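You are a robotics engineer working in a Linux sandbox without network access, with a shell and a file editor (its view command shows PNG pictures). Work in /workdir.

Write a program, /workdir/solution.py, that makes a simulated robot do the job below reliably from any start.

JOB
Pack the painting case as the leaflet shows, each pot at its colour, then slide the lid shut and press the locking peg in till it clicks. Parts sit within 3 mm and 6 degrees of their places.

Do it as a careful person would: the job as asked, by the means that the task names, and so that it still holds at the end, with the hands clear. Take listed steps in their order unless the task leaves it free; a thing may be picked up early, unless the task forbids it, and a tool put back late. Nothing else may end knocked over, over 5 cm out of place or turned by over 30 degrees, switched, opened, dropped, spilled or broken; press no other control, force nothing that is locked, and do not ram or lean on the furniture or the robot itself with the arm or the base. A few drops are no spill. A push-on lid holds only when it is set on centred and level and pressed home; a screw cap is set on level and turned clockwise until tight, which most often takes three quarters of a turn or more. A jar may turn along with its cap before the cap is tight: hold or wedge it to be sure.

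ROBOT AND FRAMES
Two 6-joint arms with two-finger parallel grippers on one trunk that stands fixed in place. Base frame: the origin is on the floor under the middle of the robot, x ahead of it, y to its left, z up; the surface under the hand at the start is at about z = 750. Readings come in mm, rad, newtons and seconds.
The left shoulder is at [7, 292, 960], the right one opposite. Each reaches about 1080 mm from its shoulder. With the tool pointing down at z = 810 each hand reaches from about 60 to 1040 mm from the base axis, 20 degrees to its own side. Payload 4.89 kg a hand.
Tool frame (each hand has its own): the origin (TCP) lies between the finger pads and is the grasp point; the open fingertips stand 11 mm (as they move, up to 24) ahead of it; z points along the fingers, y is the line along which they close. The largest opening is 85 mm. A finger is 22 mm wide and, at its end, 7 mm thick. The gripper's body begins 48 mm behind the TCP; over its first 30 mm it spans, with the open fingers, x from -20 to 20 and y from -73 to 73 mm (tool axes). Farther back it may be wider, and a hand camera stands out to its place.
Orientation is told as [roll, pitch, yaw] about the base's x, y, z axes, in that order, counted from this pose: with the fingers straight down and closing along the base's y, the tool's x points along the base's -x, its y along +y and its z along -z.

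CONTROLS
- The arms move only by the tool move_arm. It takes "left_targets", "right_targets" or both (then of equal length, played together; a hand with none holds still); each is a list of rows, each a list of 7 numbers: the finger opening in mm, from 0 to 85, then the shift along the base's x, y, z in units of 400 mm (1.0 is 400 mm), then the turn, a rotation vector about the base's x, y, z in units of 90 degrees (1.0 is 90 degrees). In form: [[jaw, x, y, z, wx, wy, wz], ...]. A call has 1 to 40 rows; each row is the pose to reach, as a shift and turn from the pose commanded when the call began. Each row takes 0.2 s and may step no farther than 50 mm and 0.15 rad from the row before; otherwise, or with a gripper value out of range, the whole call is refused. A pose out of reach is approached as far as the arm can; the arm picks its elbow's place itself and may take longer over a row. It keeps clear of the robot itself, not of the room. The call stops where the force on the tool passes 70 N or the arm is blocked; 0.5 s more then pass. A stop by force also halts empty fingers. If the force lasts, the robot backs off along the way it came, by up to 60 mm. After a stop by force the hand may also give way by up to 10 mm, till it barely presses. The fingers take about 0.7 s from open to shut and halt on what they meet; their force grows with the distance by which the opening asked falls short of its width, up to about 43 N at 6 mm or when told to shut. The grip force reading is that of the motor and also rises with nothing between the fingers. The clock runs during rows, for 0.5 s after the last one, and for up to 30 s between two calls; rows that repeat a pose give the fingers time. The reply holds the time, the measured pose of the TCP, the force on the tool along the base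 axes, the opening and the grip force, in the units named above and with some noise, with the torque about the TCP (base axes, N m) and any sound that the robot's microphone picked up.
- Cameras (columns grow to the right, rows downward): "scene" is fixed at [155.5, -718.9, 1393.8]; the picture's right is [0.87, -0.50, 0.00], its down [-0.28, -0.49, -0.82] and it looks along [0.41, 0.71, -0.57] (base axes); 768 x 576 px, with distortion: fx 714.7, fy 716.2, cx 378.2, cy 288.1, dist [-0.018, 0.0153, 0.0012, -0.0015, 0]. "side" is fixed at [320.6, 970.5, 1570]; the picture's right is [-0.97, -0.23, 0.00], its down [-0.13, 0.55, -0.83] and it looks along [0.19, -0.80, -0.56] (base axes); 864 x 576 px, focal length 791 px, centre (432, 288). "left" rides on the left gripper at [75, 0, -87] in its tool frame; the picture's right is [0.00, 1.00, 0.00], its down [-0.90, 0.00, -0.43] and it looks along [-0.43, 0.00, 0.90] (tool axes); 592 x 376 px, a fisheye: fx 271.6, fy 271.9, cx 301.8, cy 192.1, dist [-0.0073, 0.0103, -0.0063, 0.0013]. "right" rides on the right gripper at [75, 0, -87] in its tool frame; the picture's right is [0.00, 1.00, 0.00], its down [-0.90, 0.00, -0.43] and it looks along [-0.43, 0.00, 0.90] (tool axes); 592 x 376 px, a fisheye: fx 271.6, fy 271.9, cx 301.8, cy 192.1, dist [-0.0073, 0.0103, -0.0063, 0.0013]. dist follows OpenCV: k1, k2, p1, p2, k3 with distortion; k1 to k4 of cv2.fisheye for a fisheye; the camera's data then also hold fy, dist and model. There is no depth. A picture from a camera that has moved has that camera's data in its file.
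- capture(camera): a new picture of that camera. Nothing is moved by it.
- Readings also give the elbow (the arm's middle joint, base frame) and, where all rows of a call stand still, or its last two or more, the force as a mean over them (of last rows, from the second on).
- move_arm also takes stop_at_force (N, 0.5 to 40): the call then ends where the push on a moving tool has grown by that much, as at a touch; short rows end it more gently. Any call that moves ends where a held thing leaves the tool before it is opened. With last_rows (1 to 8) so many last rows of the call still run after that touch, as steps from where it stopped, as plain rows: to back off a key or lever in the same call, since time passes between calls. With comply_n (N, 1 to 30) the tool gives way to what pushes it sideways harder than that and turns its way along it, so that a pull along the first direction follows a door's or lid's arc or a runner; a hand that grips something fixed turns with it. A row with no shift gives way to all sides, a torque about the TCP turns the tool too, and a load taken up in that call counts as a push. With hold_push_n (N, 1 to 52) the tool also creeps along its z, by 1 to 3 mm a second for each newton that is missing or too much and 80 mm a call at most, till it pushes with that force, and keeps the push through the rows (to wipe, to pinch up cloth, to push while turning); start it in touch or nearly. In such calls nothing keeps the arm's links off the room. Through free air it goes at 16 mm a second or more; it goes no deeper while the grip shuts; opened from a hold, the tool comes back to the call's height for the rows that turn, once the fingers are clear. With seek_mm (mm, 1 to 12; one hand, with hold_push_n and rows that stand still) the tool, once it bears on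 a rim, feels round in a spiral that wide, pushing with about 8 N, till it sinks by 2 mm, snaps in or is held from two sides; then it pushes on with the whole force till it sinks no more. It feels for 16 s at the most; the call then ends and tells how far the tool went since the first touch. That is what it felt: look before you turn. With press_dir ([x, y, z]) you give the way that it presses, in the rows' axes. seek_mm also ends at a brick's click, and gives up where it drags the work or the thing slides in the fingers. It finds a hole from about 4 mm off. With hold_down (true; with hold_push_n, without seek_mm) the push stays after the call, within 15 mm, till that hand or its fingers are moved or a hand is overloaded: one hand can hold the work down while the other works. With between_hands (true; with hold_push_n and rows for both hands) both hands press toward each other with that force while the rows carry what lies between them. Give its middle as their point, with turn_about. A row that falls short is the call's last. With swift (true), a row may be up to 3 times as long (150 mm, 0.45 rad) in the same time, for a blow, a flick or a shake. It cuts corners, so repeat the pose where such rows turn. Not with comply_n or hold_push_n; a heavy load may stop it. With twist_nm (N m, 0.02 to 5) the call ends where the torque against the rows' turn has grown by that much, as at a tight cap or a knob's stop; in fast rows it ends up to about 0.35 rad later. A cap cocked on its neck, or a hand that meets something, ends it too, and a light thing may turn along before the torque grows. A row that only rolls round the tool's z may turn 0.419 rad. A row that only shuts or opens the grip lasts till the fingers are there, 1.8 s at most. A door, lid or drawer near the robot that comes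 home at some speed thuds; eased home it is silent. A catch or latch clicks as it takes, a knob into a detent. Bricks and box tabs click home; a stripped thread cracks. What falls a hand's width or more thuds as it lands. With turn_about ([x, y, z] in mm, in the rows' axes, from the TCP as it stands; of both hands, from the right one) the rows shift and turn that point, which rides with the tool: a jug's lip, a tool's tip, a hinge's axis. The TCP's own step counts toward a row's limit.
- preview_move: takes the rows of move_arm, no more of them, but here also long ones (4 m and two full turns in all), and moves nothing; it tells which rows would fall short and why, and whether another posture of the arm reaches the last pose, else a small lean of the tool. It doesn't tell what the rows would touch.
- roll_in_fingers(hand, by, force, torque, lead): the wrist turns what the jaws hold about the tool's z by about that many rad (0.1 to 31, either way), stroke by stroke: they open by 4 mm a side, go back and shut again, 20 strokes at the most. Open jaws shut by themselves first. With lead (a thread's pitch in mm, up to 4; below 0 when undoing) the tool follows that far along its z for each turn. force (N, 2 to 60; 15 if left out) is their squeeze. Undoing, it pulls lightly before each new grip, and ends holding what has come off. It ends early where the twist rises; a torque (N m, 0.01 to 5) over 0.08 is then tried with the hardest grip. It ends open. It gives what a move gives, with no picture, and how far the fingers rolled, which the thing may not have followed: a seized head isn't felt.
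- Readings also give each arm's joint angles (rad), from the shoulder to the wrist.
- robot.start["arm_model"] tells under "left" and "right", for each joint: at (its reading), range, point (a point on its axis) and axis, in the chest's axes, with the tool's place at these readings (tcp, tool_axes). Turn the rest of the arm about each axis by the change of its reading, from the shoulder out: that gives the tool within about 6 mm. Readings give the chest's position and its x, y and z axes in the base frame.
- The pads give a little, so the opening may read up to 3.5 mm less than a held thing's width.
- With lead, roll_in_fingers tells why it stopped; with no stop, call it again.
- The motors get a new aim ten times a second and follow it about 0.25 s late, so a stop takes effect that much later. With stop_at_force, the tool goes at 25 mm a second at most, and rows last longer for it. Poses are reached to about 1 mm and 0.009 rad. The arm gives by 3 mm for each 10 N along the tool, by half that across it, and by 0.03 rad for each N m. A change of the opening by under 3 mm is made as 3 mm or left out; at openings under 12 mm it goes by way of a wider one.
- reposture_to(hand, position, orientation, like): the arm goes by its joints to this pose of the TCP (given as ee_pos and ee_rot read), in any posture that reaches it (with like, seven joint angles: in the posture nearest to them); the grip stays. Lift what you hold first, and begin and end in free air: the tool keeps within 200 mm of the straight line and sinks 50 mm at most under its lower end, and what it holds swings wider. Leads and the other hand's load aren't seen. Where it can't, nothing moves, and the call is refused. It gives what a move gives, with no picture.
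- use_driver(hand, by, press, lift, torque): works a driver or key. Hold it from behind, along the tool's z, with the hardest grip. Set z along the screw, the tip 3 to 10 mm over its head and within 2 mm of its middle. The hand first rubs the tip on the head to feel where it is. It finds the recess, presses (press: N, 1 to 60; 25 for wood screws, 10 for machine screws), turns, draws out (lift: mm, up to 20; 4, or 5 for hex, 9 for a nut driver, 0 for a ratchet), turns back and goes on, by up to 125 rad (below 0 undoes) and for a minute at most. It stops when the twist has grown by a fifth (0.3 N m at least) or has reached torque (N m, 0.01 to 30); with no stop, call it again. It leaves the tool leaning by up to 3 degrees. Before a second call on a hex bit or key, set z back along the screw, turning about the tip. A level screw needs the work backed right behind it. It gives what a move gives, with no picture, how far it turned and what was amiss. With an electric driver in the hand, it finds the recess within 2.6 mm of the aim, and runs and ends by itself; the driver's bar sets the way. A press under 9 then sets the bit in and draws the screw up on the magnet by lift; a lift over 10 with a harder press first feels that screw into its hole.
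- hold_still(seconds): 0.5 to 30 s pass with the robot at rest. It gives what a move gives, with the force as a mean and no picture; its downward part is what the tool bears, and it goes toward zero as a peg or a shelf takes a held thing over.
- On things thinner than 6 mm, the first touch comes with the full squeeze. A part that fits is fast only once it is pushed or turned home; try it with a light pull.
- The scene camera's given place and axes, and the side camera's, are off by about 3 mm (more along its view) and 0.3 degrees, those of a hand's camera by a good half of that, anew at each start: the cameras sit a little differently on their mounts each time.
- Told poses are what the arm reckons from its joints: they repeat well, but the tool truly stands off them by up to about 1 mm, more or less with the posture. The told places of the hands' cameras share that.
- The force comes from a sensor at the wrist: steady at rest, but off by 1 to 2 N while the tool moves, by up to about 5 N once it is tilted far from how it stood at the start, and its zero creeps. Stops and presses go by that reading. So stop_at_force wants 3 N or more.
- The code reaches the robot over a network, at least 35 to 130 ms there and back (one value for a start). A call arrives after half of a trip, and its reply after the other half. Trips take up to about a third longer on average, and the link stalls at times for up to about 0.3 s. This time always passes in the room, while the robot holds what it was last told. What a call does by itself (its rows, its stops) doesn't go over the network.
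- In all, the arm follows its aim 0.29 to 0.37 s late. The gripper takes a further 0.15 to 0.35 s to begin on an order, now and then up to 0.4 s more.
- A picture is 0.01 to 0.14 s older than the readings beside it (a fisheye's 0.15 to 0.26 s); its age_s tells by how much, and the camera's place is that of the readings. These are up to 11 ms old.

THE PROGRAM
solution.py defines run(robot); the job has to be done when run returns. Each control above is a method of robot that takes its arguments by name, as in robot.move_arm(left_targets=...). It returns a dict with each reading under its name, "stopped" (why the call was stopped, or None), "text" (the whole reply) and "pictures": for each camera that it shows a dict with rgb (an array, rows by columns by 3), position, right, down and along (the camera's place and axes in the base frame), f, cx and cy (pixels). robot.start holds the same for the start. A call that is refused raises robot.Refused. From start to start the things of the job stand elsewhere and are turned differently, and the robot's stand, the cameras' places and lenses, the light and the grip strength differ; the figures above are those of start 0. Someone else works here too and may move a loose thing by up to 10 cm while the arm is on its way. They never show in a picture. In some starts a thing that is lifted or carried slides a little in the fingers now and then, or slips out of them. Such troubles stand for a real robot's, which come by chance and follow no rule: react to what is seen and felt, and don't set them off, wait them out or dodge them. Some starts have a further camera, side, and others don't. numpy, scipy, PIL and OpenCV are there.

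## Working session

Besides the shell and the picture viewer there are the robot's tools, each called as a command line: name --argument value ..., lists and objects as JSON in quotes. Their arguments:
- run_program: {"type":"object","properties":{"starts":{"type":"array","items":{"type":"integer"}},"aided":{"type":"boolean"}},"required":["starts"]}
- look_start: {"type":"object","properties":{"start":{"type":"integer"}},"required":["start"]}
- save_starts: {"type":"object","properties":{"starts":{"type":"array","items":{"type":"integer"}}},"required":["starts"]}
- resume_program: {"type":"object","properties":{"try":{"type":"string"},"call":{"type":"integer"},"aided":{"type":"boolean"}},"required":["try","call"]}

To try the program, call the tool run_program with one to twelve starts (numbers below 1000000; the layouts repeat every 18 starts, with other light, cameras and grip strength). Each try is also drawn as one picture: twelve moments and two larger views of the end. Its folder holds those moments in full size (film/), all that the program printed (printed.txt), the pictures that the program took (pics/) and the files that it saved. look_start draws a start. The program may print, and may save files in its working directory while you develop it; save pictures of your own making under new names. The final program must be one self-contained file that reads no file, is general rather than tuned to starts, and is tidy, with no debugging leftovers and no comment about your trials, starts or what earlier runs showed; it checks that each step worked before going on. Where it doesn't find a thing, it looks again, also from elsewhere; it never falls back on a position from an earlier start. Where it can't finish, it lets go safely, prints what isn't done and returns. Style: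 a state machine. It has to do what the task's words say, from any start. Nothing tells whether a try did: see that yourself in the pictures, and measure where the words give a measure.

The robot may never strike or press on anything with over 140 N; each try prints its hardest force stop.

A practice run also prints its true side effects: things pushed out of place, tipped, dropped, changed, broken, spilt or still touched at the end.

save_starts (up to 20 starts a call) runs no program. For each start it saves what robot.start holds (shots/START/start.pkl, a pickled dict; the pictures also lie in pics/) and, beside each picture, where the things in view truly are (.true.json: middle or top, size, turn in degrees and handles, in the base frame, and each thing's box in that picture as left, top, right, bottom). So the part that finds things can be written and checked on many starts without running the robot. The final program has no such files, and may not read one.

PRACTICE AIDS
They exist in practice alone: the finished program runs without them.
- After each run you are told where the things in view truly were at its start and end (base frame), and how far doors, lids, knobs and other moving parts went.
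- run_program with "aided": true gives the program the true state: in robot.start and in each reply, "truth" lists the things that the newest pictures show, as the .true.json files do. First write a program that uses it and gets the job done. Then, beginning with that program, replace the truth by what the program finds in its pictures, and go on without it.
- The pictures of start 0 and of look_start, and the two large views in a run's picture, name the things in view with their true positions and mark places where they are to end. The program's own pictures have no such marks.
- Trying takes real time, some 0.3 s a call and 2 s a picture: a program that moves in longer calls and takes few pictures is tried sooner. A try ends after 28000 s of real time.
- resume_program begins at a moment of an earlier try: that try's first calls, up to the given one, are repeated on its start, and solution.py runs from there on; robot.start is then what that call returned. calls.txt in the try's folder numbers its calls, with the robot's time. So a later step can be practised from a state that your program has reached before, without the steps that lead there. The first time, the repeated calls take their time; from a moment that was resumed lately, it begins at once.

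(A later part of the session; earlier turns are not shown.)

```bash
cd /workdir && cat src/e_case.py src/f_parts.py src/g_arm.py
```

```text
# ---------------------------------------------------------------------------------------------
# Finding the case
# ---------------------------------------------------------------------------------------------


def case_edges():
    """Rims, peg hole and rings: points, tangents, outward directions, kinds of contrast."""
    top, wall = CASE_HEIGHT, FRONT_WALL_HEIGHT
    lines = [((-63, -124, wall), (63, -124, wall), -Y, 'outer'),
             ((-58, -110, wall), (58, -110, wall), Y, 'inner'),
             ((-64, 124, top), (64, 124, top), Y, 'outer'),
             ((-58, 118, top), (58, 118, top), -Y, 'inner'),
             ((-58, 42, 13), (58, 42, 13), -Y, 'inner')]
    for side in (-1, 1):
        lines += [((66 * side, -90, top), (66 * side, 122, top), side * X, 'outer'),
                  ((66 * side, -123, 44), (66 * side, -98, 44), side * X, 'outer')]
    rows = [(point, unit(np.subtract(end, start)), outward, kind)
            for start, end, outward, kind in lines for point in along_line(start, end, 3)]
    for spoke in circle(1, 0, 32):
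        tangent = np.cross(Z, spoke)
        rows.append((PEG_HOLE + 3.35 * spoke, tangent, -spoke, 'hole'))
        rows += [((*well, RING_HEIGHT) + RING_RADIUS * spoke, tangent, -spoke, 'ring')
                 for well in WELLS]
    return [np.array(column) for column in zip(*rows)]


CASE_EDGES = case_edges()
CASE_SEEN = 0.6             # the share of these edges that a picture has to show


def case_contrast(view, case, screens, reach):
    """The case's visible edge points, and how the picture darkens across each of them."""
    points, tangents, outward, kinds = CASE_EDGES
    placed, rotation = carry(case, points), case[:3, :3]
    tangents, outward = tangents @ rotation.T, outward @ rotation.T
    seen = (kinds != 'inner') | ((outward * unit(view.eye - placed)).sum(1) > 0.1)
    for side in (-1.5, 1.5):
        seen[seen] = view.sees((placed + side * outward + Z)[seen], [(CASE, case), *screens])
    if not seen.any():
        return points[:0], np.zeros((0, 2)), np.zeros((0, 2)), np.zeros((0, 4 * reach + 1))
    pixels, normals = view.normals(placed[seen], tangents[seen], outward[seen])
    colours = profiles(view.rgb / view.mount.cast.astype(np.float32), pixels, normals, reach) + 8
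    lines = np.where((kinds[seen] == 'ring')[:, None], colours.min(2), colours[..., 1])
    return points[seen], pixels, normals, falls(lines, 1) / cv2.dilate(lines, np.ones((1, 11)))


def search_case(view, case, screens, span):
    """The best of a grid of shifts and turns of the case, as a step for nudged."""
    points, pixels, normals, response = case_contrast(view, case, screens, 4 * span)
    if not len(points):
        return np.zeros(6)
    free = np.eye(6)[[0, 1, 2, 5]]
    slopes = np.array([((view.project(carry(nudged(case, step), points)) - pixels)
                        * normals).sum(1) for step in free])
    shifts = np.linspace(-span, span, 4 * span + 1)
    grid = np.array(list(itertools.product(shifts, shifts, [0], shifts[::4] * 0.3)))
    columns = np.clip(np.rint(2 * grid @ slopes).astype(int) + 8 * span, 0, 16 * span)
    scores = np.clip(response, -0.15, 0.25)[np.arange(len(points)), columns].sum(1)
    return grid[scores.argmax()] @ free


def case_matches(view, case, screens, reach):
    points, pixels, normals, response = case_contrast(view, case, screens, reach + 4)
    offsets, heights = strongest(response, reach)
    return points, pixels + offsets[:, None] * normals, normals, np.clip(heights / 0.2, 0, 1)


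def match_errors(view, frame, matches):
    points, found, normals, weights = matches
    return ((view.project(carry(frame, points)) - found) * normals).sum(1), weights


def support(errors, weights):
    """The share of the expected edge that is there."""
    return np.mean((np.abs(errors) < 1.3) & (weights > 0.3)) if len(errors) > 20 else 0.0


def fit_case(view, guess, screens=(), span=6):
    """The case's pose near a guess, at the guess's height, and its support."""
    spread = (20, 20, 0.3, 0.01, 0.01, 5)
    step = search_case(view, guess, screens, span)
    for reach in (3, 2, 2):
        matches = case_matches(view, nudged(guess, step), screens, reach)
        step = solve(lambda x: match_errors(view, nudged(guess, x), matches), step, spread, 0.7)
    case = nudged(guess, step)
    return case, support(*match_errors(view, case, matches))


def calibrate(views, guess):
    """Fits the case and the camera's mounting error to views from several sides."""
    mount = views[0].mount
    spread = (20, 20, 6, 0.01, 0.01, 5, 6, 6, 6, 0.7, 0.7, 0.7)

    def errors(x, matches):
        mount.error = x[6:]
        return np.hstack([match_errors(view, nudged(guess, x[:6]), own)
                          for view, own in zip(views, matches)])

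    x = np.r_[np.zeros(6), mount.error]
    cases = [fit_case(view, guess, span=8)[0] for view in views]
    for reach in (3, 3, 2, 2):
        matches = [case_matches(view, case, (), reach) for view, case in zip(views, cases)]
        for _ in range(2):
            x = solve(lambda x: errors(x, matches), x, spread, reach - 1.3)
        mount.error, cases = x[6:], [nudged(guess, x[:6])] * len(views)
    return cases[0], support(*errors(x, matches))


def spot_case(view, base=TABLE_HEIGHT + BOARD_THICKNESS, contents=()):
    """Looks for the four coloured wells, or the pots in them. Gives the case's pose, or None."""
    spots = []
    for colour in POT_COLOURS:
        filled = any(part.tint == colour for part in contents)
        for pixels in itertools.islice(blobs(view.tint(colour)), 15):
            points = view.on_plane(pixels, base + RING_HEIGHT + (12 if filled else -4))[:, :2]
            if 15 < np.ptp(points, axis=0).max() < (60 if filled else 45):
                spots.append(points.mean(0))
    best, wells = (None, CASE_SEEN), np.c_[WELLS, np.zeros(4)]
    for (first, second), well in itertools.product(itertools.permutations(spots, 2), wells[::2]):
        if abs(norm(second - first) - norm(wells[1] - wells[0])) < 6:
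            rotation = turn(Z, heading(second - first))
            case = pose((*first, base) - rotation @ well, rotation)
            gaps = norm(carry(case, wells)[:, None, :2] - np.array(spots)).min(1)
            if (gaps < 8).sum() >= 3:
                screens = [(part.kind.whole, case @ part.place) for part in contents]
                best = max(best, fit_case(view, case, screens, 8), key=lambda result: result[1])
    return best[0]


def board_cast(view, case):
    """The colour of the grey board around the case."""
    grid = box(np.arange(-150, 111, 5), np.arange(-250, 251, 5), [0])
    points = carry(case, grid)
    colours = sample(view.rgb, view.project(points[view.sees(points, [(CASE, case)])]))
    grey = colours[(np.ptp(colours, axis=1) < 0.2 * colours.max(1)) & (colours.max(1) > 70)
                   & (colours.max(1) < 210)]
    return np.median(grey / grey.mean(1, keepdims=True), axis=0) if len(grey) > 50 else np.ones(3)


def well_colours(view, case):
    """The colour of each well, in the order of WELLS."""
    floors = [view.project(carry(case, circle(5, RING_HEIGHT - 6, 12, well))) for well in WELLS]
    return max(itertools.permutations(POT_COLOURS), key=lambda colours: sum(
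        sample(view.tint(colour), floor).mean() for colour, floor in zip(colours, floors)))


# ---------------------------------------------------------------------------------------------
# Finding the parts
# ---------------------------------------------------------------------------------------------

GOOD_FIT = 0.5
EDGE_BLUR = 0.3             # by how many pixels blur may swell or shrink a part


def part_outline(kind, frame, eye):
    """Outline points and outward directions in own axes, and on which side the colour lies."""
    own_eye, rows = carry(inverse(frame), eye), []
    for solid, side in ((kind.body, 1), (kind.plain, 0), (kind.marks, -1)):
        if solid:
            points, outward = solid.outline(frame, eye)
            probes = points + 0.5 * outward + 0.7 * unit(own_eye - points)
            shown = ~kind.whole.blocks(np.eye(4), own_eye, probes)
            rows.append((points[shown], outward[shown], np.full(shown.sum(), side)))
    return [np.concatenate(column) for column in zip(*rows)]


def outline_matches(view, kind, tint, frame, screens, reach, fine):
    """Where the picture shows the outline: by the part's colour, or finely by any contrast."""
    points, outward, sides = part_outline(kind, frame, view.eye)
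    placed, outward = carry(frame, points), outward @ frame[:3, :3].T
    sight = unit(placed - view.eye)
    seen = view.sees(placed + 1.2 * outward - 2 * sight, screens)
    seen[seen] = view.sees((placed - outward - 2 * sight)[seen], screens)
    if not seen.any():
        return points[:0], np.zeros((0, 2)), np.zeros((0, 2)), np.zeros(0)
    points, placed, outward, sides = points[seen], placed[seen], outward[seen], sides[seen]
    pixels, normals = view.normals(placed, np.cross(outward, sight[seen]), outward)
    if fine:
        colours = profiles(view.rgb, pixels, normals, reach + 3)
        middle = colours.shape[1] // 2
        contrast = (colours[:, middle - 6:middle - 1] - colours[:, middle + 2:middle + 7]).mean(1)
        offsets, heights = strongest(falls((colours * unit(contrast)[:, None]).sum(2), 1), reach)
        weights = np.clip(heights / 25 - 0.15, 0, 1)
    else:
        shares = profiles(view.tint(tint), pixels, normals, reach + 5) * sides[:, None]
        offsets, heights = strongest(falls(shares, 2), reach)
        weights = np.clip(heights / 0.5, 0, 1)
    return points, pixels + offsets[:, None] * normals, normals, weights


def colour_fill(view, kind, tint, frame, screens):
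    """How much of the part's colour the picture shows just inside the outline."""
    points, outward, sides = part_outline(kind, frame, view.eye)
    probes = carry(frame, (points - 2 * outward)[sides > 0])
    probes = probes[view.sees(probes + 3 * unit(view.eye - probes), screens)]
    return sample(view.tint(tint), view.project(probes)).mean() if len(probes) > 5 else 0.0


def fit_part(views, kind, tint, guess, spread, screens=(), reaches=(8, 4), axes=np.eye(3)):
    """The part's pose near a guess and how well it fits, from 0 to 1.

    spread tells how far the pose may stray along and about the given axes.
    """
    def placed(x):
        return nudged(guess, np.r_[axes @ x[:3], axes @ x[3:6]])

    def errors(x):
        misses, weights = np.hstack([match_errors(view, placed(x), own)
                                     for view, own in zip(views, matches)])
        return misses + x[6], weights

    x = np.zeros(7)
    for reach, fine in [(reach, False) for reach in reaches] + [(2, True)] * 2:
        matches = [outline_matches(view, kind, tint, placed(x), screens, reach, fine)
                   for view in views]
        x = solve(errors, x, np.r_[1.5 * np.array(spread), EDGE_BLUR], 0.7 if fine else reach / 3)
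    misses, weights = errors(x)
    if len(misses) < 12:
        return placed(x), 0.0
    edge = np.mean(np.minimum(2 * weights, 1) / (1 + (misses / 0.9) ** 2))
    fill = min((colour_fill(view, kind, tint, placed(x), screens)
                for view, own in zip(views, matches) if len(own[0]) >= 6), default=0)
    return placed(x), edge * min(1.0, fill / 0.45)


def reversal(views, frame):
    """How much more the pictures show of the brush's tip at its other end, from -1 to 1."""
    def shown(view, option):
        matches = outline_matches(view, BRUSH, 'purple', option, (), 2, True)
        misses, weights = match_errors(view, option, matches)
        return weights[(np.abs(misses) < 1.2) & (matches[0][:, 2] < -37)].sum() / 42

    return np.mean([shown(view, frame @ BRUSH_REVERSED) - shown(view, frame) for view in views])


def likeness(view, kind, tint, frame):
    """How well a part's colour fills its shape in the picture and ends around it, from 0 to 1."""
    shown = ~view.mask(view.hand, view.tool)

    def colour(area):
        return view.tint(tint)[area & shown].sum() / max(1, (area & shown).sum())

    inside = ~cv2.dilate((~view.mask(kind.body, frame, 0)).astype(np.uint8), None).astype(bool)
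    if kind.marks:
        inside &= ~view.mask(kind.marks, frame)
    around = [view.mask(kind.whole, frame, 4)]
    if kind.long_axis is not None:
        around += [view.mask(kind.body, frame @ pose(shift * kind.long_axis), 0)
                   for shift in (-20, 20)]
    outside = ~view.mask(kind.whole, frame, 2)
    return min(1, colour(inside) / 0.75) * (1 - max(colour(area & outside) for area in around))


def best_shift(view, kind, shares, frame, shifts):
    """The shift that puts most colour just inside the outline and least outside, and its merit."""
    points, outward, sides = part_outline(kind, frame, view.eye)
    outward = 2.5 * outward * sides[:, None]
    picked = np.flatnonzero(sides)[::1 + len(sides) // 60]
    inner, outer = (sample(shares, view.project(
        carry(frame, (points + side * outward)[picked]) + shifts[:, None])).mean(1)
        for side in (-1, 1))
    return (inner - outer).max(), shifted(frame, shifts[np.argmax(inner - outer)])


def guesses(view, kind, shares, pixels, floor, may_lean):
    """Resting poses that could explain a patch of colour, each with its merit."""
    for rotation, height in kind.rests:
        spots = view.on_plane(pixels[::1 + len(pixels) // 1500], floor + height)
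        along = np.r_[np.linalg.eigh(np.cov(spots[:, :2].T))[1][:, 1], 0]
        variants = [(0, 0)]
        if kind.long_axis is not None:
            yaws, span = heading(along) + np.array([0, 180]), 48
            if may_lean:
                variants = list(itertools.product((0, -4, 4), (0, -21, 21)))
        else:
            yaws, span = np.arange(0, 360, 30 if abs(rotation[2, 2]) < 0.5 else 360), 12
        shifts = np.array([a * along + b * np.cross(Z, along) for a, b in
                           itertools.product(np.arange(-span, span + 1, 2), np.arange(-12, 13, 2))])
        for yaw in yaws:
            options = []
            for skew, lean in variants:
                frame = pose(spots.mean(0) + abs(lean) / 2 * Z,
                             turn(Z, yaw + skew) @ turn(Y, lean) @ rotation)
                merit, frame = best_shift(view, kind, shares, frame, shifts)
                options.append((merit - abs(lean) / 700, frame))
            yield max(options, key=lambda option: option[0])


def best_fit(views, kind, tint, starts, screens, strict=False):
    """The best of the fits from several starts. Two views also tell height and tilt."""
    spread = (20, 20, 6, 2, 2, 15) if len(views) == 1 else (20, 20, 20, 10, 10, 15)

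    def fit(start):
        frame, quality = fit_part(views, kind, tint, start, spread, screens)
        if strict and quality > GOOD_FIT:
            quality *= likeness(views[0], kind, tint, frame)
        return frame, quality

    def merit(result):
        frame, quality = result
        rise = 0 if kind.long_axis is Z else frame[2, 2]
        doubt = 1 if len(views) == 1 else 0.25
        return quality > GOOD_FIT, quality + doubt * (0.06 * (rise > 0.9) - 0.14 * (rise < -0.9))

    frame, quality = max(map(fit, starts), key=merit, default=(None, 0.0))
    if kind is BRUSH and quality and reversal(views, frame) > 0:
        frame = frame @ BRUSH_REVERSED
    return frame, quality


# ---------------------------------------------------------------------------------------------
# The arms
# ---------------------------------------------------------------------------------------------

DOWN = np.diag([-1.0, 1.0, -1.0])
WIDE_OPEN = 85
AIM_STEP = np.array([0.65] * 3 + [0.35] * 3)    # the arm stands this far off its aim at most
SHOULDER = np.array([7, 292, 960])


class Setback(Exception):
    """A step didn't work, and the part has to be looked for again."""


def upright_tool(position, yaw):
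    return pose(position, turn(Z, yaw) @ DOWN)


def lean_and_yaw(tool):
    """A tool's orientation as a rotation vector that leans it after a turn about the vertical."""
    lean = shortest_turn(-Z, tool[:3, 2])
    return np.r_[np.degrees(Rotation.from_matrix(lean).as_rotvec()), heading(-lean.T @ tool[:3, 0])]


def path(start, goal, pace, twist):
    """Even steps from one tool pose to another, which never wind the wrist past its stop."""
    first, last = lean_and_yaw(start), lean_and_yaw(goal)
    shift = goal[:3, 3] - start[:3, 3]
    swing = norm((last - first)[:3]) + abs(last[3] - first[3])
    count = max(1, int(np.ceil(max(norm(shift) / pace, swing / twist))))
    for share in np.arange(1, count + 1) / count:
        angles = first + share * (last - first)
        yield pose(start[:3, 3] + share * shift, turn(angles[:3], 1) @ turn(Z, angles[3]) @ DOWN)


class Arm:
    """One arm with its gripper and camera. All arms share the newest readings."""

    def __init__(self, robot, side, readings):
        self.robot, self.side, self.readings = robot, side, readings
        self.sign = 1 if side == 'left' else -1
        self.mount = Mount()
        self.opening = WIDE_OPEN
        self.gripped_width = None
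        self.aim = self.tool

    def read(self, name):
        return np.array(self.readings[f'{self.side}_{name}'], float)

    @property
    def tool(self):
        rotation = Rotation.from_euler('xyz', self.read('ee_rot')).as_matrix()
        return pose(self.read('ee_pos') + self.mount.offset, rotation @ DOWN)

    @property
    def width(self):
        return float(np.clip(self.read('width'), 0, WIDE_OPEN))

    def can_turn_to(self, tool):
        """Whether the wrist keeps clear of its stop in a tool pose."""
        yaw = lean_and_yaw(tool)[3]
        bearing = heading(tool[:3, 3] - SHOULDER * (1, self.sign, 1))
        return abs(yaw) < 160 and abs(yaw - bearing) < 150

    def move(self, *goals, opening=None, pace=45, twist=8, rest=0, **options):
        """Goes through the goals at pace mm and twist degrees a row. Tells if it was stopped."""
        if opening is not None:
            self.opening = opening
        stops = [self.aim, *(goals or [self.aim])]
        steps = [step for leg in itertools.pairwise(stops) for step in path(*leg, pace, twist)]
        steps += steps[-1:] * rest
        while steps:
            offsets = [difference(step, self.aim) for step in steps[:40]]
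            offsets = list(itertools.takewhile(lambda offset: norm(offset[3:]) < 160, offsets))
            rows = [[float(self.opening), *(offset[:3] / 400).tolist(), *(offset[3:] / 90).tolist()]
                    for offset in offsets]
            self.readings.update(self.robot.move_arm(**{f'{self.side}_targets': rows}, **options))
            if goals:
                self.follow(steps[len(rows) - 1])
            self.check_grip()
            if self.readings['stopped']:
                return True
            steps = steps[len(rows):]
        return False

    def follow(self, goal):
        """Keeps track of the arm's aim, which is reset where it stops or falls short."""
        miss = difference(self.tool, goal)
        if not self.readings['stopped'] and norm(self.read('force')) > 4:
            self.aim = goal
        elif self.readings['stopped'] or norm(miss[:3]) > 5:
            self.aim = self.tool
        else:
            self.aim = nudged(goal, miss - np.clip(miss, -AIM_STEP, AIM_STEP))

    def check_grip(self):
        if self.gripped_width is not None and self.width < self.gripped_width - 3.5:
            self.gripped_width = None
            raise Setback('it slipped out of the fingers')

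    def reach(self, *goals, **options):
        """A move through free air that has to arrive."""
        stopped = self.move(*goals, **options)
        miss = difference(goals[-1], self.tool)
        if stopped or norm(miss[:3]) > 8 or norm(miss[3:]) > 4:
            raise Setback('the hand could not get there')

    def view(self, picture):
        return View(picture, self.mount, self.tool, self.width)

    def look(self):
        return self.view(self.robot.capture(camera=self.side)['pictures'][self.side])
```

```bash
cd /workdir && cat src/h_grips.py; cat debug_tail.py; cat live.py; cat mkresume.py
```

```text
# ---------------------------------------------------------------------------------------------
# Where the parts belong and how they are gripped
# ---------------------------------------------------------------------------------------------


@dataclass
class Handling:
    width: float            # between the fingers
    tip: tuple              # the fingertips in the part's axes (a rod's: above and along it)
    spare: float = 14       # by how much the fingers open wider on their way down
    inspect: tuple = (0, 12)    # from its place to where it is seen against a plain ground
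    depth: float = 0        # from the first possible touch down to the seat
    push: float = 4         # with which it is set in
    caught: float = 0       # it is in its place's hold once it is this near to the seat
    search: tuple = ()      # shifts in the case's axes to try when it lands beside its place


LID_RUN = 240               # from where the lid's nose is held over the front wall till it is shut
LID_LIFTS = (0.8, 2, -0.4, 0.8)     # above the grooves' floors, from one attempt to the next
AROUND = ((0, 0.9), (0, -0.9), (0.8, 0.5), (-0.8, 0.5), (0.8, -0.5), (-0.8, -0.5))
HANDLING = {
    'rib': Handling(6, (0, 0, -5), spare=16, inspect=(22, 24), push=6, caught=12),
    'pot': Handling(28, (0, 0, 5.6), inspect=(0, -102), depth=8, push=9, caught=4, search=AROUND),
    'candle': Handling(22, (0, -5, 8), depth=17, caught=9, search=((1, 0), (-1, 0))),
    'brush': Handling(9, (0, -6, 8), depth=10, caught=6.5, search=((1, 0), (-1, 0))),
    'lid': Handling(14, (0, -27, 4), spare=18, inspect=(0, -LID_RUN)),
    'peg': Handling(15, (0, 0, 3.5), inspect=(0, -70), depth=16, push=7, caught=9.5,
                    search=(*AROUND, (0, 1.8), (0, 2.7)))}

# A rib barely fits between the rails, so one corner goes first and leans on its rail: the shift
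# towards that rail, the height above the seat and the tilt.
RIB_ENTRY = [(-0.8, 51, 4), (-0.8, 41.5, 4), (2.1, 41.5, 4), (1.9, 35, 2), (1.7, 28, 1), (1, 22, 0)]

TEETH = 46.6                # across a rib's two middle teeth

# Grips on a part that has fallen over: the fingertips along its axis and beside it, the hand's
# lean from that side towards the part's top, the width, and what is to be done with the part.
RESCUES = {('rib', 'lying'): (0, 3.5, 30, TEETH, 'stand'),
           ('pot', 'lying'): (9, -3, 30, 28, 'stand'),
           ('pot', 'overturned'): (0, 3, -60, 26, 'lay'),
           ('peg', 'lying'): (2, 0.5, 30, 15, 'pack'),
           ('peg', 'overturned'): (9, 3.5, -60, 15, 'lay')}
AMPLE_ROOM = 5              # around the fingers
NARROW_SPARE = 6
WEDGED = 10                 # a part that turns in the closing fingers pushes the hand up this hard
MOVE_COST = 3.5             # the room that it is worth not to have to move a part first


@dataclass(eq=False)
class Part:
    name: str
    kind: Kind
    tint: str
    place: np.ndarray       # in the case's axes
    yaws: tuple             # of the hand that may set it in, in the case's axes
    packed: bool = False
    setbacks: int = 0

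    @property
    def handling(self):
        return HANDLING[self.kind.name]


def leaflet_steps(colours):
    """The parts in the leaflet's order, given the colours of the wells."""
    lengthwise = turn(X, -90)
    return [
        *(Part('rib', RIB, 'brown', pose((0, slot, 18)), (0,)) for slot in RIB_SLOTS),
        *(Part(f'{colour} pot', POT, colour, pose((*well, 20.5)), (90,))
          for colour, well in zip(colours, WELLS)),
        *(Part('candle', CANDLE, 'white', pose((x, -38.8, 25), lengthwise), (90, -90))
          for x in (35, -35)),
        Part('brush', BRUSH, 'purple', pose((0, -36.4, 26), lengthwise), (90, -90)),
        Part('lid', LID, 'pink', pose((0, -3, 41)), (90, -90)),
        Part('peg', PEG, 'brass', pose((0, -117, 43)), (-90,))]


def equivalent(kind, frame, other):
    """Of the poses in which the part looks as it does in frame, the one nearest to other."""
    if kind.round:
        return pose(frame[:3, 3], shortest_turn(other[:3, 2], frame[:3, 2]) @ other[:3, :3])
    if kind is RIB and frame[:3, 0] @ other[:3, 0] < 0:
        return frame @ pose(rotation=turn(Z, 180))
    return frame


def squared(kind, held):
    """A part's pose in the tool's axes once the closing fingers have centred and squared it."""
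    rotation = held[:3, :3]
    if kind.round:
        correction = shortest_turn(rotation[:, 2], rotation[:, 2] * (1, 0, 1))
    else:
        across = rotation[:, np.abs(rotation[1]).argmax()]
        correction = shortest_turn(across, np.sign(across[1]) * Y)
    return pose(held[:3, 3] * (1, 0, 1), correction @ rotation)


def deviation(kind, frame, goal):
    """How far a part is from a goal, in mm and in degrees."""
    step = difference(equivalent(kind, frame, goal), goal)
    return norm(step[:3]), norm(step[3:])


@dataclass
class Grip:
    tool: np.ndarray
    width: float
    opening: float          # of the fingers on their way down
    purpose: str            # pack, or set down on the board: move, stand or lay
    top: np.ndarray         # what is to point up when the part is set down, in the tool's axes
    cost: float = 0
    room: float = 0         # the least gap between the open fingers and anything else

    @property
    def approach(self):
        return self.tool @ pose((0, 0, -45))

    @property
    def play(self):
        return min((self.opening - self.width) / 2, AMPLE_ROOM)

    def resembles(self, other):
        return (norm(self.tool[:3, 3] - other.tool[:3, 3]) < 6
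                and abs(self.tool[:3, 1] @ other.tool[:3, 1]) > 0.98)

    def holds(self, kind, width, thrust):
        """Whether fingers that have closed to this width hold the part, and not wedged aslant."""
        if self.purpose == 'move':
            return abs(width - kind.thickness) < 1.6 or (
                max(3, self.width - 13) < width < self.width + 2 and thrust < WEDGED)
        return abs(width - self.width + 0.4) < 1.6


def grips_at(part, tip, up, closing, width, purpose, top, cost=0):
    """The grips with the fingertips at a point: the hand either way round, wide or narrow."""
    for across in (unit(np.cross(up, closing)), -unit(np.cross(up, closing))):
        rotation = np.array([across, np.cross(across, up), -up]).T
        tool = pose(tip + finger_reach(width) * up, rotation)
        for spare in (part.handling.spare, NARROW_SPARE):
            yield Grip(tool, width, width + spare, purpose, top @ rotation, cost)


def direct_grips(part, frame):
    """Grips on a part that lies or stands as it will in the case."""
    kind, width, tip = part.kind, part.handling.width, part.handling.tip
    centre, axis = frame[:3, 3], frame[:3, 2]
    if kind.long_axis is Z:
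        up = unit(Z - axis[2] * axis)
        holds = [(centre + tip[1] * up + (tip[2] + slide) * axis, np.cross(up, axis))
                 for slide in (0, -7, 7)]
    elif kind.round:
        up, holds = axis, [(carry(frame, tip), closing) for closing in circle(1, 0, 36)[:18]]
    else:
        up, holds = axis, [(carry(frame, tip), np.cross(axis, frame[:3, :3] @ kind.long_axis))]
    for spot, closing in holds:
        yield from grips_at(part, spot, up, closing, width, 'pack', up)


def rescue_grips(part, frame):
    """Grips on a part that has fallen over. The camera is low now and high after the turn."""
    axis = frame[:3, 2]
    if axis[2] < -0.8:
        posture, sides = 'overturned', unit(np.cross(circle(1, 0, 18), axis))
    elif part.kind.round:
        posture, sides = 'lying', [unit(Z - axis[2] * axis)]
    else:
        posture, sides = 'lying', [frame[:3, 1] * np.sign(frame[2, 1])]
    if (part.kind.name, posture) not in RESCUES:
        return
    along, beside, lean, width, purpose = RESCUES[part.kind.name, posture]
    for side in sides:
        up = np.cos(np.radians(lean)) * side + np.sin(np.radians(lean)) * axis
        tip = frame[:3, 3] + along * axis + beside * side
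        top = side if purpose == 'lay' else axis
        for grip in grips_at(part, tip, up, np.cross(axis, side), width, purpose, top):
            if grip.top[0] > -0.1:
                yield grip


def toppling_grips(part, frame):
    """Grips on a rib that stands on its teeth. It is set down aslant, so that it falls flat."""
    up, closing = -frame[:3, 2], frame[:3, 1]
    return grips_at(part, frame[:3, 3] + 2 * up, up, closing, part.handling.width, 'lay',
                    unit(up + 0.6 * closing))


def proper_grips(part, frame):
    if part.kind.long_axis is Z or frame[2, 2] > 0.8:
        family = direct_grips
    else:
        family = toppling_grips if part.kind is RIB and frame[2, 2] < -0.8 else rescue_grips
    return [grip for grip in family(part, frame) if angle_between(grip.tool[:3, 2], -Z) < 42]


def tooth_grips(part, frame):
    """Grips from the notches of a fallen rib on its two middle teeth, at whatever tilt it lies."""
    along, teeth = frame[:3, 0], frame[:3, 2]
    bar, tooth = (box([0], (-3, 3), zs) @ frame[:3, :3].T for zs in ((-13, -4), (-4, 13)))
    for lean in (0, -18, 18):
        up = turn(along, lean) @ unit(Z - along[2] * along)
        out = unit(teeth - (teeth @ up) * up)
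        if out @ teeth > 0.6 and up[2] > 0.8:
            tip = frame[:3, 3] + ((bar @ out).max() + 12.5) * out + (tooth @ up).min() * up
            yield from grips_at(part, tip, up, along, TEETH, 'move', up,
                                MOVE_COST - 1.5 + abs(lean) / 40)


def oblique(kind, closing):
    """Whether fingers that close along this line, in a long part's axes, would only turn it."""
    if kind is RIB and 28 < heading(closing[1:]) < 62:
        return True
    return kind.long_axis is not None and closing @ kind.long_axis > 0.3


def makeshift_grips(part, frame):
    """Grips across any stretch of a part, which serve to get it out of a tight place."""
    kind, centre = part.kind, frame[:3, 3]
    points = carry(frame, kind.whole.edges) - centre
    axis = frame[:3, :3] @ (Z if kind.round else kind.long_axis)
    if kind is RIB:
        yield from tooth_grips(part, frame)
    for yaw, (roll, pitch), slide in itertools.product(
            heading(axis) + np.arange(0, 180, 15), ((0, 0), (18, 0), (-18, 0), (0, 22), (0, -22)),
            np.linspace(-0.33, 0.33, 7)):
        axes = turn(Z, yaw) @ turn(X, roll) @ turn(Y, pitch)
        if oblique(kind, np.abs(axes[:, 1] @ frame[:3, :3])):
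            continue
        local = points @ axes
        stretch = local[np.abs(local[:, 0] - slide * kind.length) < 11]
        if len(stretch) < 10 or np.ptp(stretch[:, 1]) > kind.girth + 11:
            continue
        sides, width = (stretch[:, 1].min(), stretch[:, 1].max()), np.ptp(stretch[:, 1])
        contact = min(stretch[np.abs(stretch[:, 1] - side) < 1.2, 2].mean() for side in sides)
        for depth in (4.5, 1.5):
            tip = centre + axes @ (slide * kind.length, np.mean(sides), contact - depth)
            cost = (MOVE_COST + 2 * abs(slide) + abs(roll + pitch) / 40 - depth / 4
                    + max(0, width - kind.girth) / 8 + 1.2)
            yield from grips_at(part, tip, axes[:, 2], axes[:, 1], width, 'move', axes[:, 2], cost)


@functools.lru_cache(maxsize=64)
def hand_points(opening):
    """Points on the fingers and on the level of their tips between them, in tool axes."""
    points, tip = hand_solid(opening).edges, finger_reach(opening)
    between = box((-11, 0, 11), np.arange(-opening / 2, opening / 2, 4), [tip])
    return np.vstack([points[points[:, 2] > tip - 75], between])


def clearance(grip, obstacles):
    """The least gap between the open fingers and the part or the obstacles."""
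    points = carry(grip.tool, hand_points(round(grip.opening)))
    return min(grip.play, *(solid.gap(frame, points, AMPLE_ROOM) for solid, frame in obstacles))




# ======================= development recorder (not part of the final program) =======================
import pickle as _pk, traceback as _tb, time as _time
np.set_printoptions(precision=2, suppress=True, linewidth=170)
_LOG = []
def _log(*a): _LOG.append(' '.join(str(x) for x in a))
class _Rec:
    def __init__(s, robot):
        s.r = robot; s.calls = []; s.start = robot.start; s.Refused = robot.Refused; s.job = None; s.truth = robot.start.get('truth')
    def __getattr__(s, name):
        f = getattr(s.r, name)
        def g(**kw):
            try: r = f(**kw)
            except s.Refused as e:
                s.calls.append((name, kw, str(e))); _log('   REFUSED', e); raise
            s.calls.append((name, kw, dict(r))); n = len(s.calls)
            if r.get('truth'): s.truth = r['truth']
            if name == 'capture':
                o = ''; job = s.job
                if r.get('truth') and job.part and (job.arm.gripped_width or job.state_name == 'locate'):
                    ts = [t for t in r['truth'] if t['name'].endswith(job.part.kind.name) and (job.part.kind is not POT or t['name'].startswith(job.part.tint))]
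                    if ts:
                        t = min(ts, key=lambda t: norm(np.array(t['centre']) - job.arm.tool[:3, 3]))
                        if job.arm.gripped_width: o = f"TRUEHELD {carry(inverse(job.arm.tool), t['centre'])} tilt {t['tilt']} est {job.held[:3, 3]}"
                        else: o = f"TRUE {carry(inverse(job.case), t['centre'])} yaw {t['yaw']} tilt {t['tilt']}"
                _log(f'  #{n} capture', kw['camera'], o)
            elif name == 'preview_move': _log(f'  #{n} preview', r['text'][:300])
            else:
                side = kw.get('hand') or ('left' if 'left_targets' in kw else 'right'); rows = kw.get(side + '_targets', [])
                c = s.job.case[:3, 3] if s.job.case is not None else 0
                extra = [l[:150] for l in r['text'].split('\n') if l and not l.startswith(('left_', 'right_', 'chest', 'clock', 'left joints', 'right joints', 'stopped'))]
                _log(f"  #{n} {r['clock']} {side[0]}{len(rows)} p{np.array(r[side+'_ee_pos'])-c} r{np.degrees(r[side+'_ee_rot'])} F{r[side+'_force']} T{r[side+'_torque']} w{r[side+'_width']}",
                     {k: v for k, v in kw.items() if 'targets' not in k} or '', (r['stopped'] or '')[:45], extra or '')
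            return r
        return g
def _rel(job, f):
    f = inverse(job.case) @ f; return f'{f[:3, 3]} z{f[:3, 2]} x{f[:3, 0]}'
def _instrument(job, rec):
    g = globals()
    def wrap(name, show):
        f = g.get('_o_' + name) or g[name]; g['_o_' + name] = f
        def w(*a, **k):
            r = f(*a, **k); show(r, *a, **k); return r
        g[name] = w
    def who(): return [f.name for f in _tb.extract_stack()[-6:-2]]
    def s_fit(r, views, kind, tint, guess, *a, **k):
        w = who()
        if 'best_fit' not in w:
            ax = k.get('axes', np.eye(3)); d = difference(r[0], guess); _log('    fit', tint, round(r[1], 2), ax.T @ d[:3], ax.T @ d[3:])
            if _KEEP: _FITS.append((len(rec.calls), w[-1], views, kind, tint, r[0], r[1]))
    def s_best(r, views, kind, tint, starts, screens, **k):
        if r[0] is not None:
            _log('    best', tint, len(views), len(starts), round(r[1], 2), _rel(job, r[0])); _KEEP and _FITS.append((len(rec.calls), who()[-1], list(views), kind, tint, r[0], r[1]))
    wrap('fit_part', s_fit); wrap('best_fit', s_best)
    wrap('fit_case', lambda r, v, guess, *a, **k: _log('    case', round(r[1], 2), difference(r[0], guess)[[0, 1, 2, 5]]) if 'calibrate' not in who() else None)
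    wrap('calibrate', lambda r, views, *a, **k: _log('    calib', round(r[1], 2), r[0][:3, 3], views[0].mount.error))
    for name in STATES:
        def mk(name, f):
            def w():
                o = ''; job.state_name = name
                if job.part and rec.truth and name in ('recover', 'note_packed'):
                    ts = [t for t in rec.truth if t['name'].endswith(job.part.kind.name) and (job.part.kind is not POT or t['name'].startswith(job.part.tint))]
                    if ts:
                        t = min(ts, key=lambda t: norm(np.array(t['centre']) - job.arm.tool[:3, 3])); o = f"truth {np.array(t['centre']) - job.case[:3, 3]} {t['yaw']} {t['tilt']}"
                _log('>', name, job.part.name if job.part else '', o); return f()
            return w
        if hasattr(job, name): setattr(job, name, mk(name, getattr(job, name)))
STATES = 'find_case calibrate choose search locate grasp align enter_rib withdraw set_down insert slide_lid enter_lid draw_lid tamp_peg put_back press_peg release check note_packed recover finish review lift drag'.split()
_FITS = []; _KEEP = False
def run(robot, save=True):
    globals()['_KEEP'] = not save; rec = _Rec(robot); job = rec.job = Job(rec); _instrument(job, rec); t = _time.process_time()
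    import builtins
    globals()['print'] = lambda *a: (_log('!!', *a), sum(l == _LOG[-1] for l in _LOG) > 2 or builtins.print(len(rec.calls), *a))
    try:
        if '_prepare' in globals(): _prepare(job)
        job.run()
    except Exception: _log(_tb.format_exc()); builtins.print(_tb.format_exc()[-900:])
    finally:
        if save:
            _pk.dump((dict(robot.start), rec.calls), open('rec.pkl', 'wb')); open('log.txt', 'w').write('\n'.join(_LOG) + '\n')
        builtins.print('calls', len(rec.calls), 'cpu', round(_time.process_time() - t))
    return job

def _inject(job):
    job.readings.update(job.robot.start)
    for a in (job.left, job.right): a.aim = a.tool
    choose = job.choose; part = job.part
    job.choose = lambda: None if part.packed else choose()
"""mkresume.py RUN STATE [nth=-1] [part name] : adds the job's state at that moment to resume.py; prints the call to resume from"""
from show import *
import base64,zlib,json,os
def snapshot(job):
    A=lambda a:dict(mount=dict(a.mount.__dict__),opening=a.opening,gripped_width=a.gripped_width,aim=a.aim)
    rd={k:v for k,v in job.readings.items() if k not in('pictures','truth','arm_model')}
    return pickle.loads(pickle.dumps(dict(arms=[A(job.left),A(job.right)],side=job.arm.side,case=job.case,parts=[(p.tint,p.packed,p.setbacks) for p in job.parts],part=job.parts.index(job.part),
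      plain={k:getattr(job,k) for k in('sightings','whereabouts','held','misses','review_due','bare') if hasattr(job,k)},grip=job.grip and dict(job.grip.__dict__),readings=rd)))
if __name__=='__main__':
    table=pickle.load(open('resume.pkl','rb')) if os.path.exists('resume.pkl') and '+' in sys.argv else []
    for spec in sys.argv[1:]:
        if spec=='+': continue
        run,state,*rest=spec.split(':'); part=rest[0] if rest else ''; nth=int(rest[1]) if len(rest)>1 else 0; snaps=[]
        def hook(m,job):
            f=getattr(job,state)
            def w():
                if part in job.part.name:
                    snaps.append((len(job.robot.calls),snapshot(job)))
                    if len(snaps)>nth: raise End()
                return f()
            setattr(job,state,w)
        own_replay(run,None,hook); n,s=snaps[nth]; s['state']=state; table.append(s); print(run,'call',n)
    pickle.dump(table,open('resume.pkl','wb'))
    open('resume.py','w').write(f'''
def _prepare(job):
    import base64, zlib
    table = _pk.loads(zlib.decompress(base64.b64decode({base64.b64encode(zlib.compress(pickle.dumps(table)))!r})))
    now = job.robot.start
    s = min(table, key=lambda s: abs(s['readings']['clock'] - now['clock']) + sum(norm(np.subtract(s['readings'][k], now.get(k, s['readings'][k]))) for k in ('left_ee_pos', 'right_ee_pos')))
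    job.readings.update(s['readings']); job.case = s['case']; job.parts = leaflet_steps([t for t, _, _ in s['parts'][2:6]]); job.part = job.parts[s['part']]
    for p, (t, packed, setbacks) in zip(job.parts, s['parts']): p.packed, p.setbacks = packed, setbacks
    for a, d in zip((job.left, job.right), s['arms']): a.mount.__dict__.update(d.pop('mount')); a.__dict__.update(d)
    job.arm = getattr(job, s['side']); job.__dict__.update(s['plain']); job.grip = Grip(**s["grip"]) if s["grip"] and "opening" in s["grip"] else None; job.state_name = ''
    job.find_case = lambda: getattr(job, s['state'])
    if '_inject' in globals(): _inject(job)
''')
```

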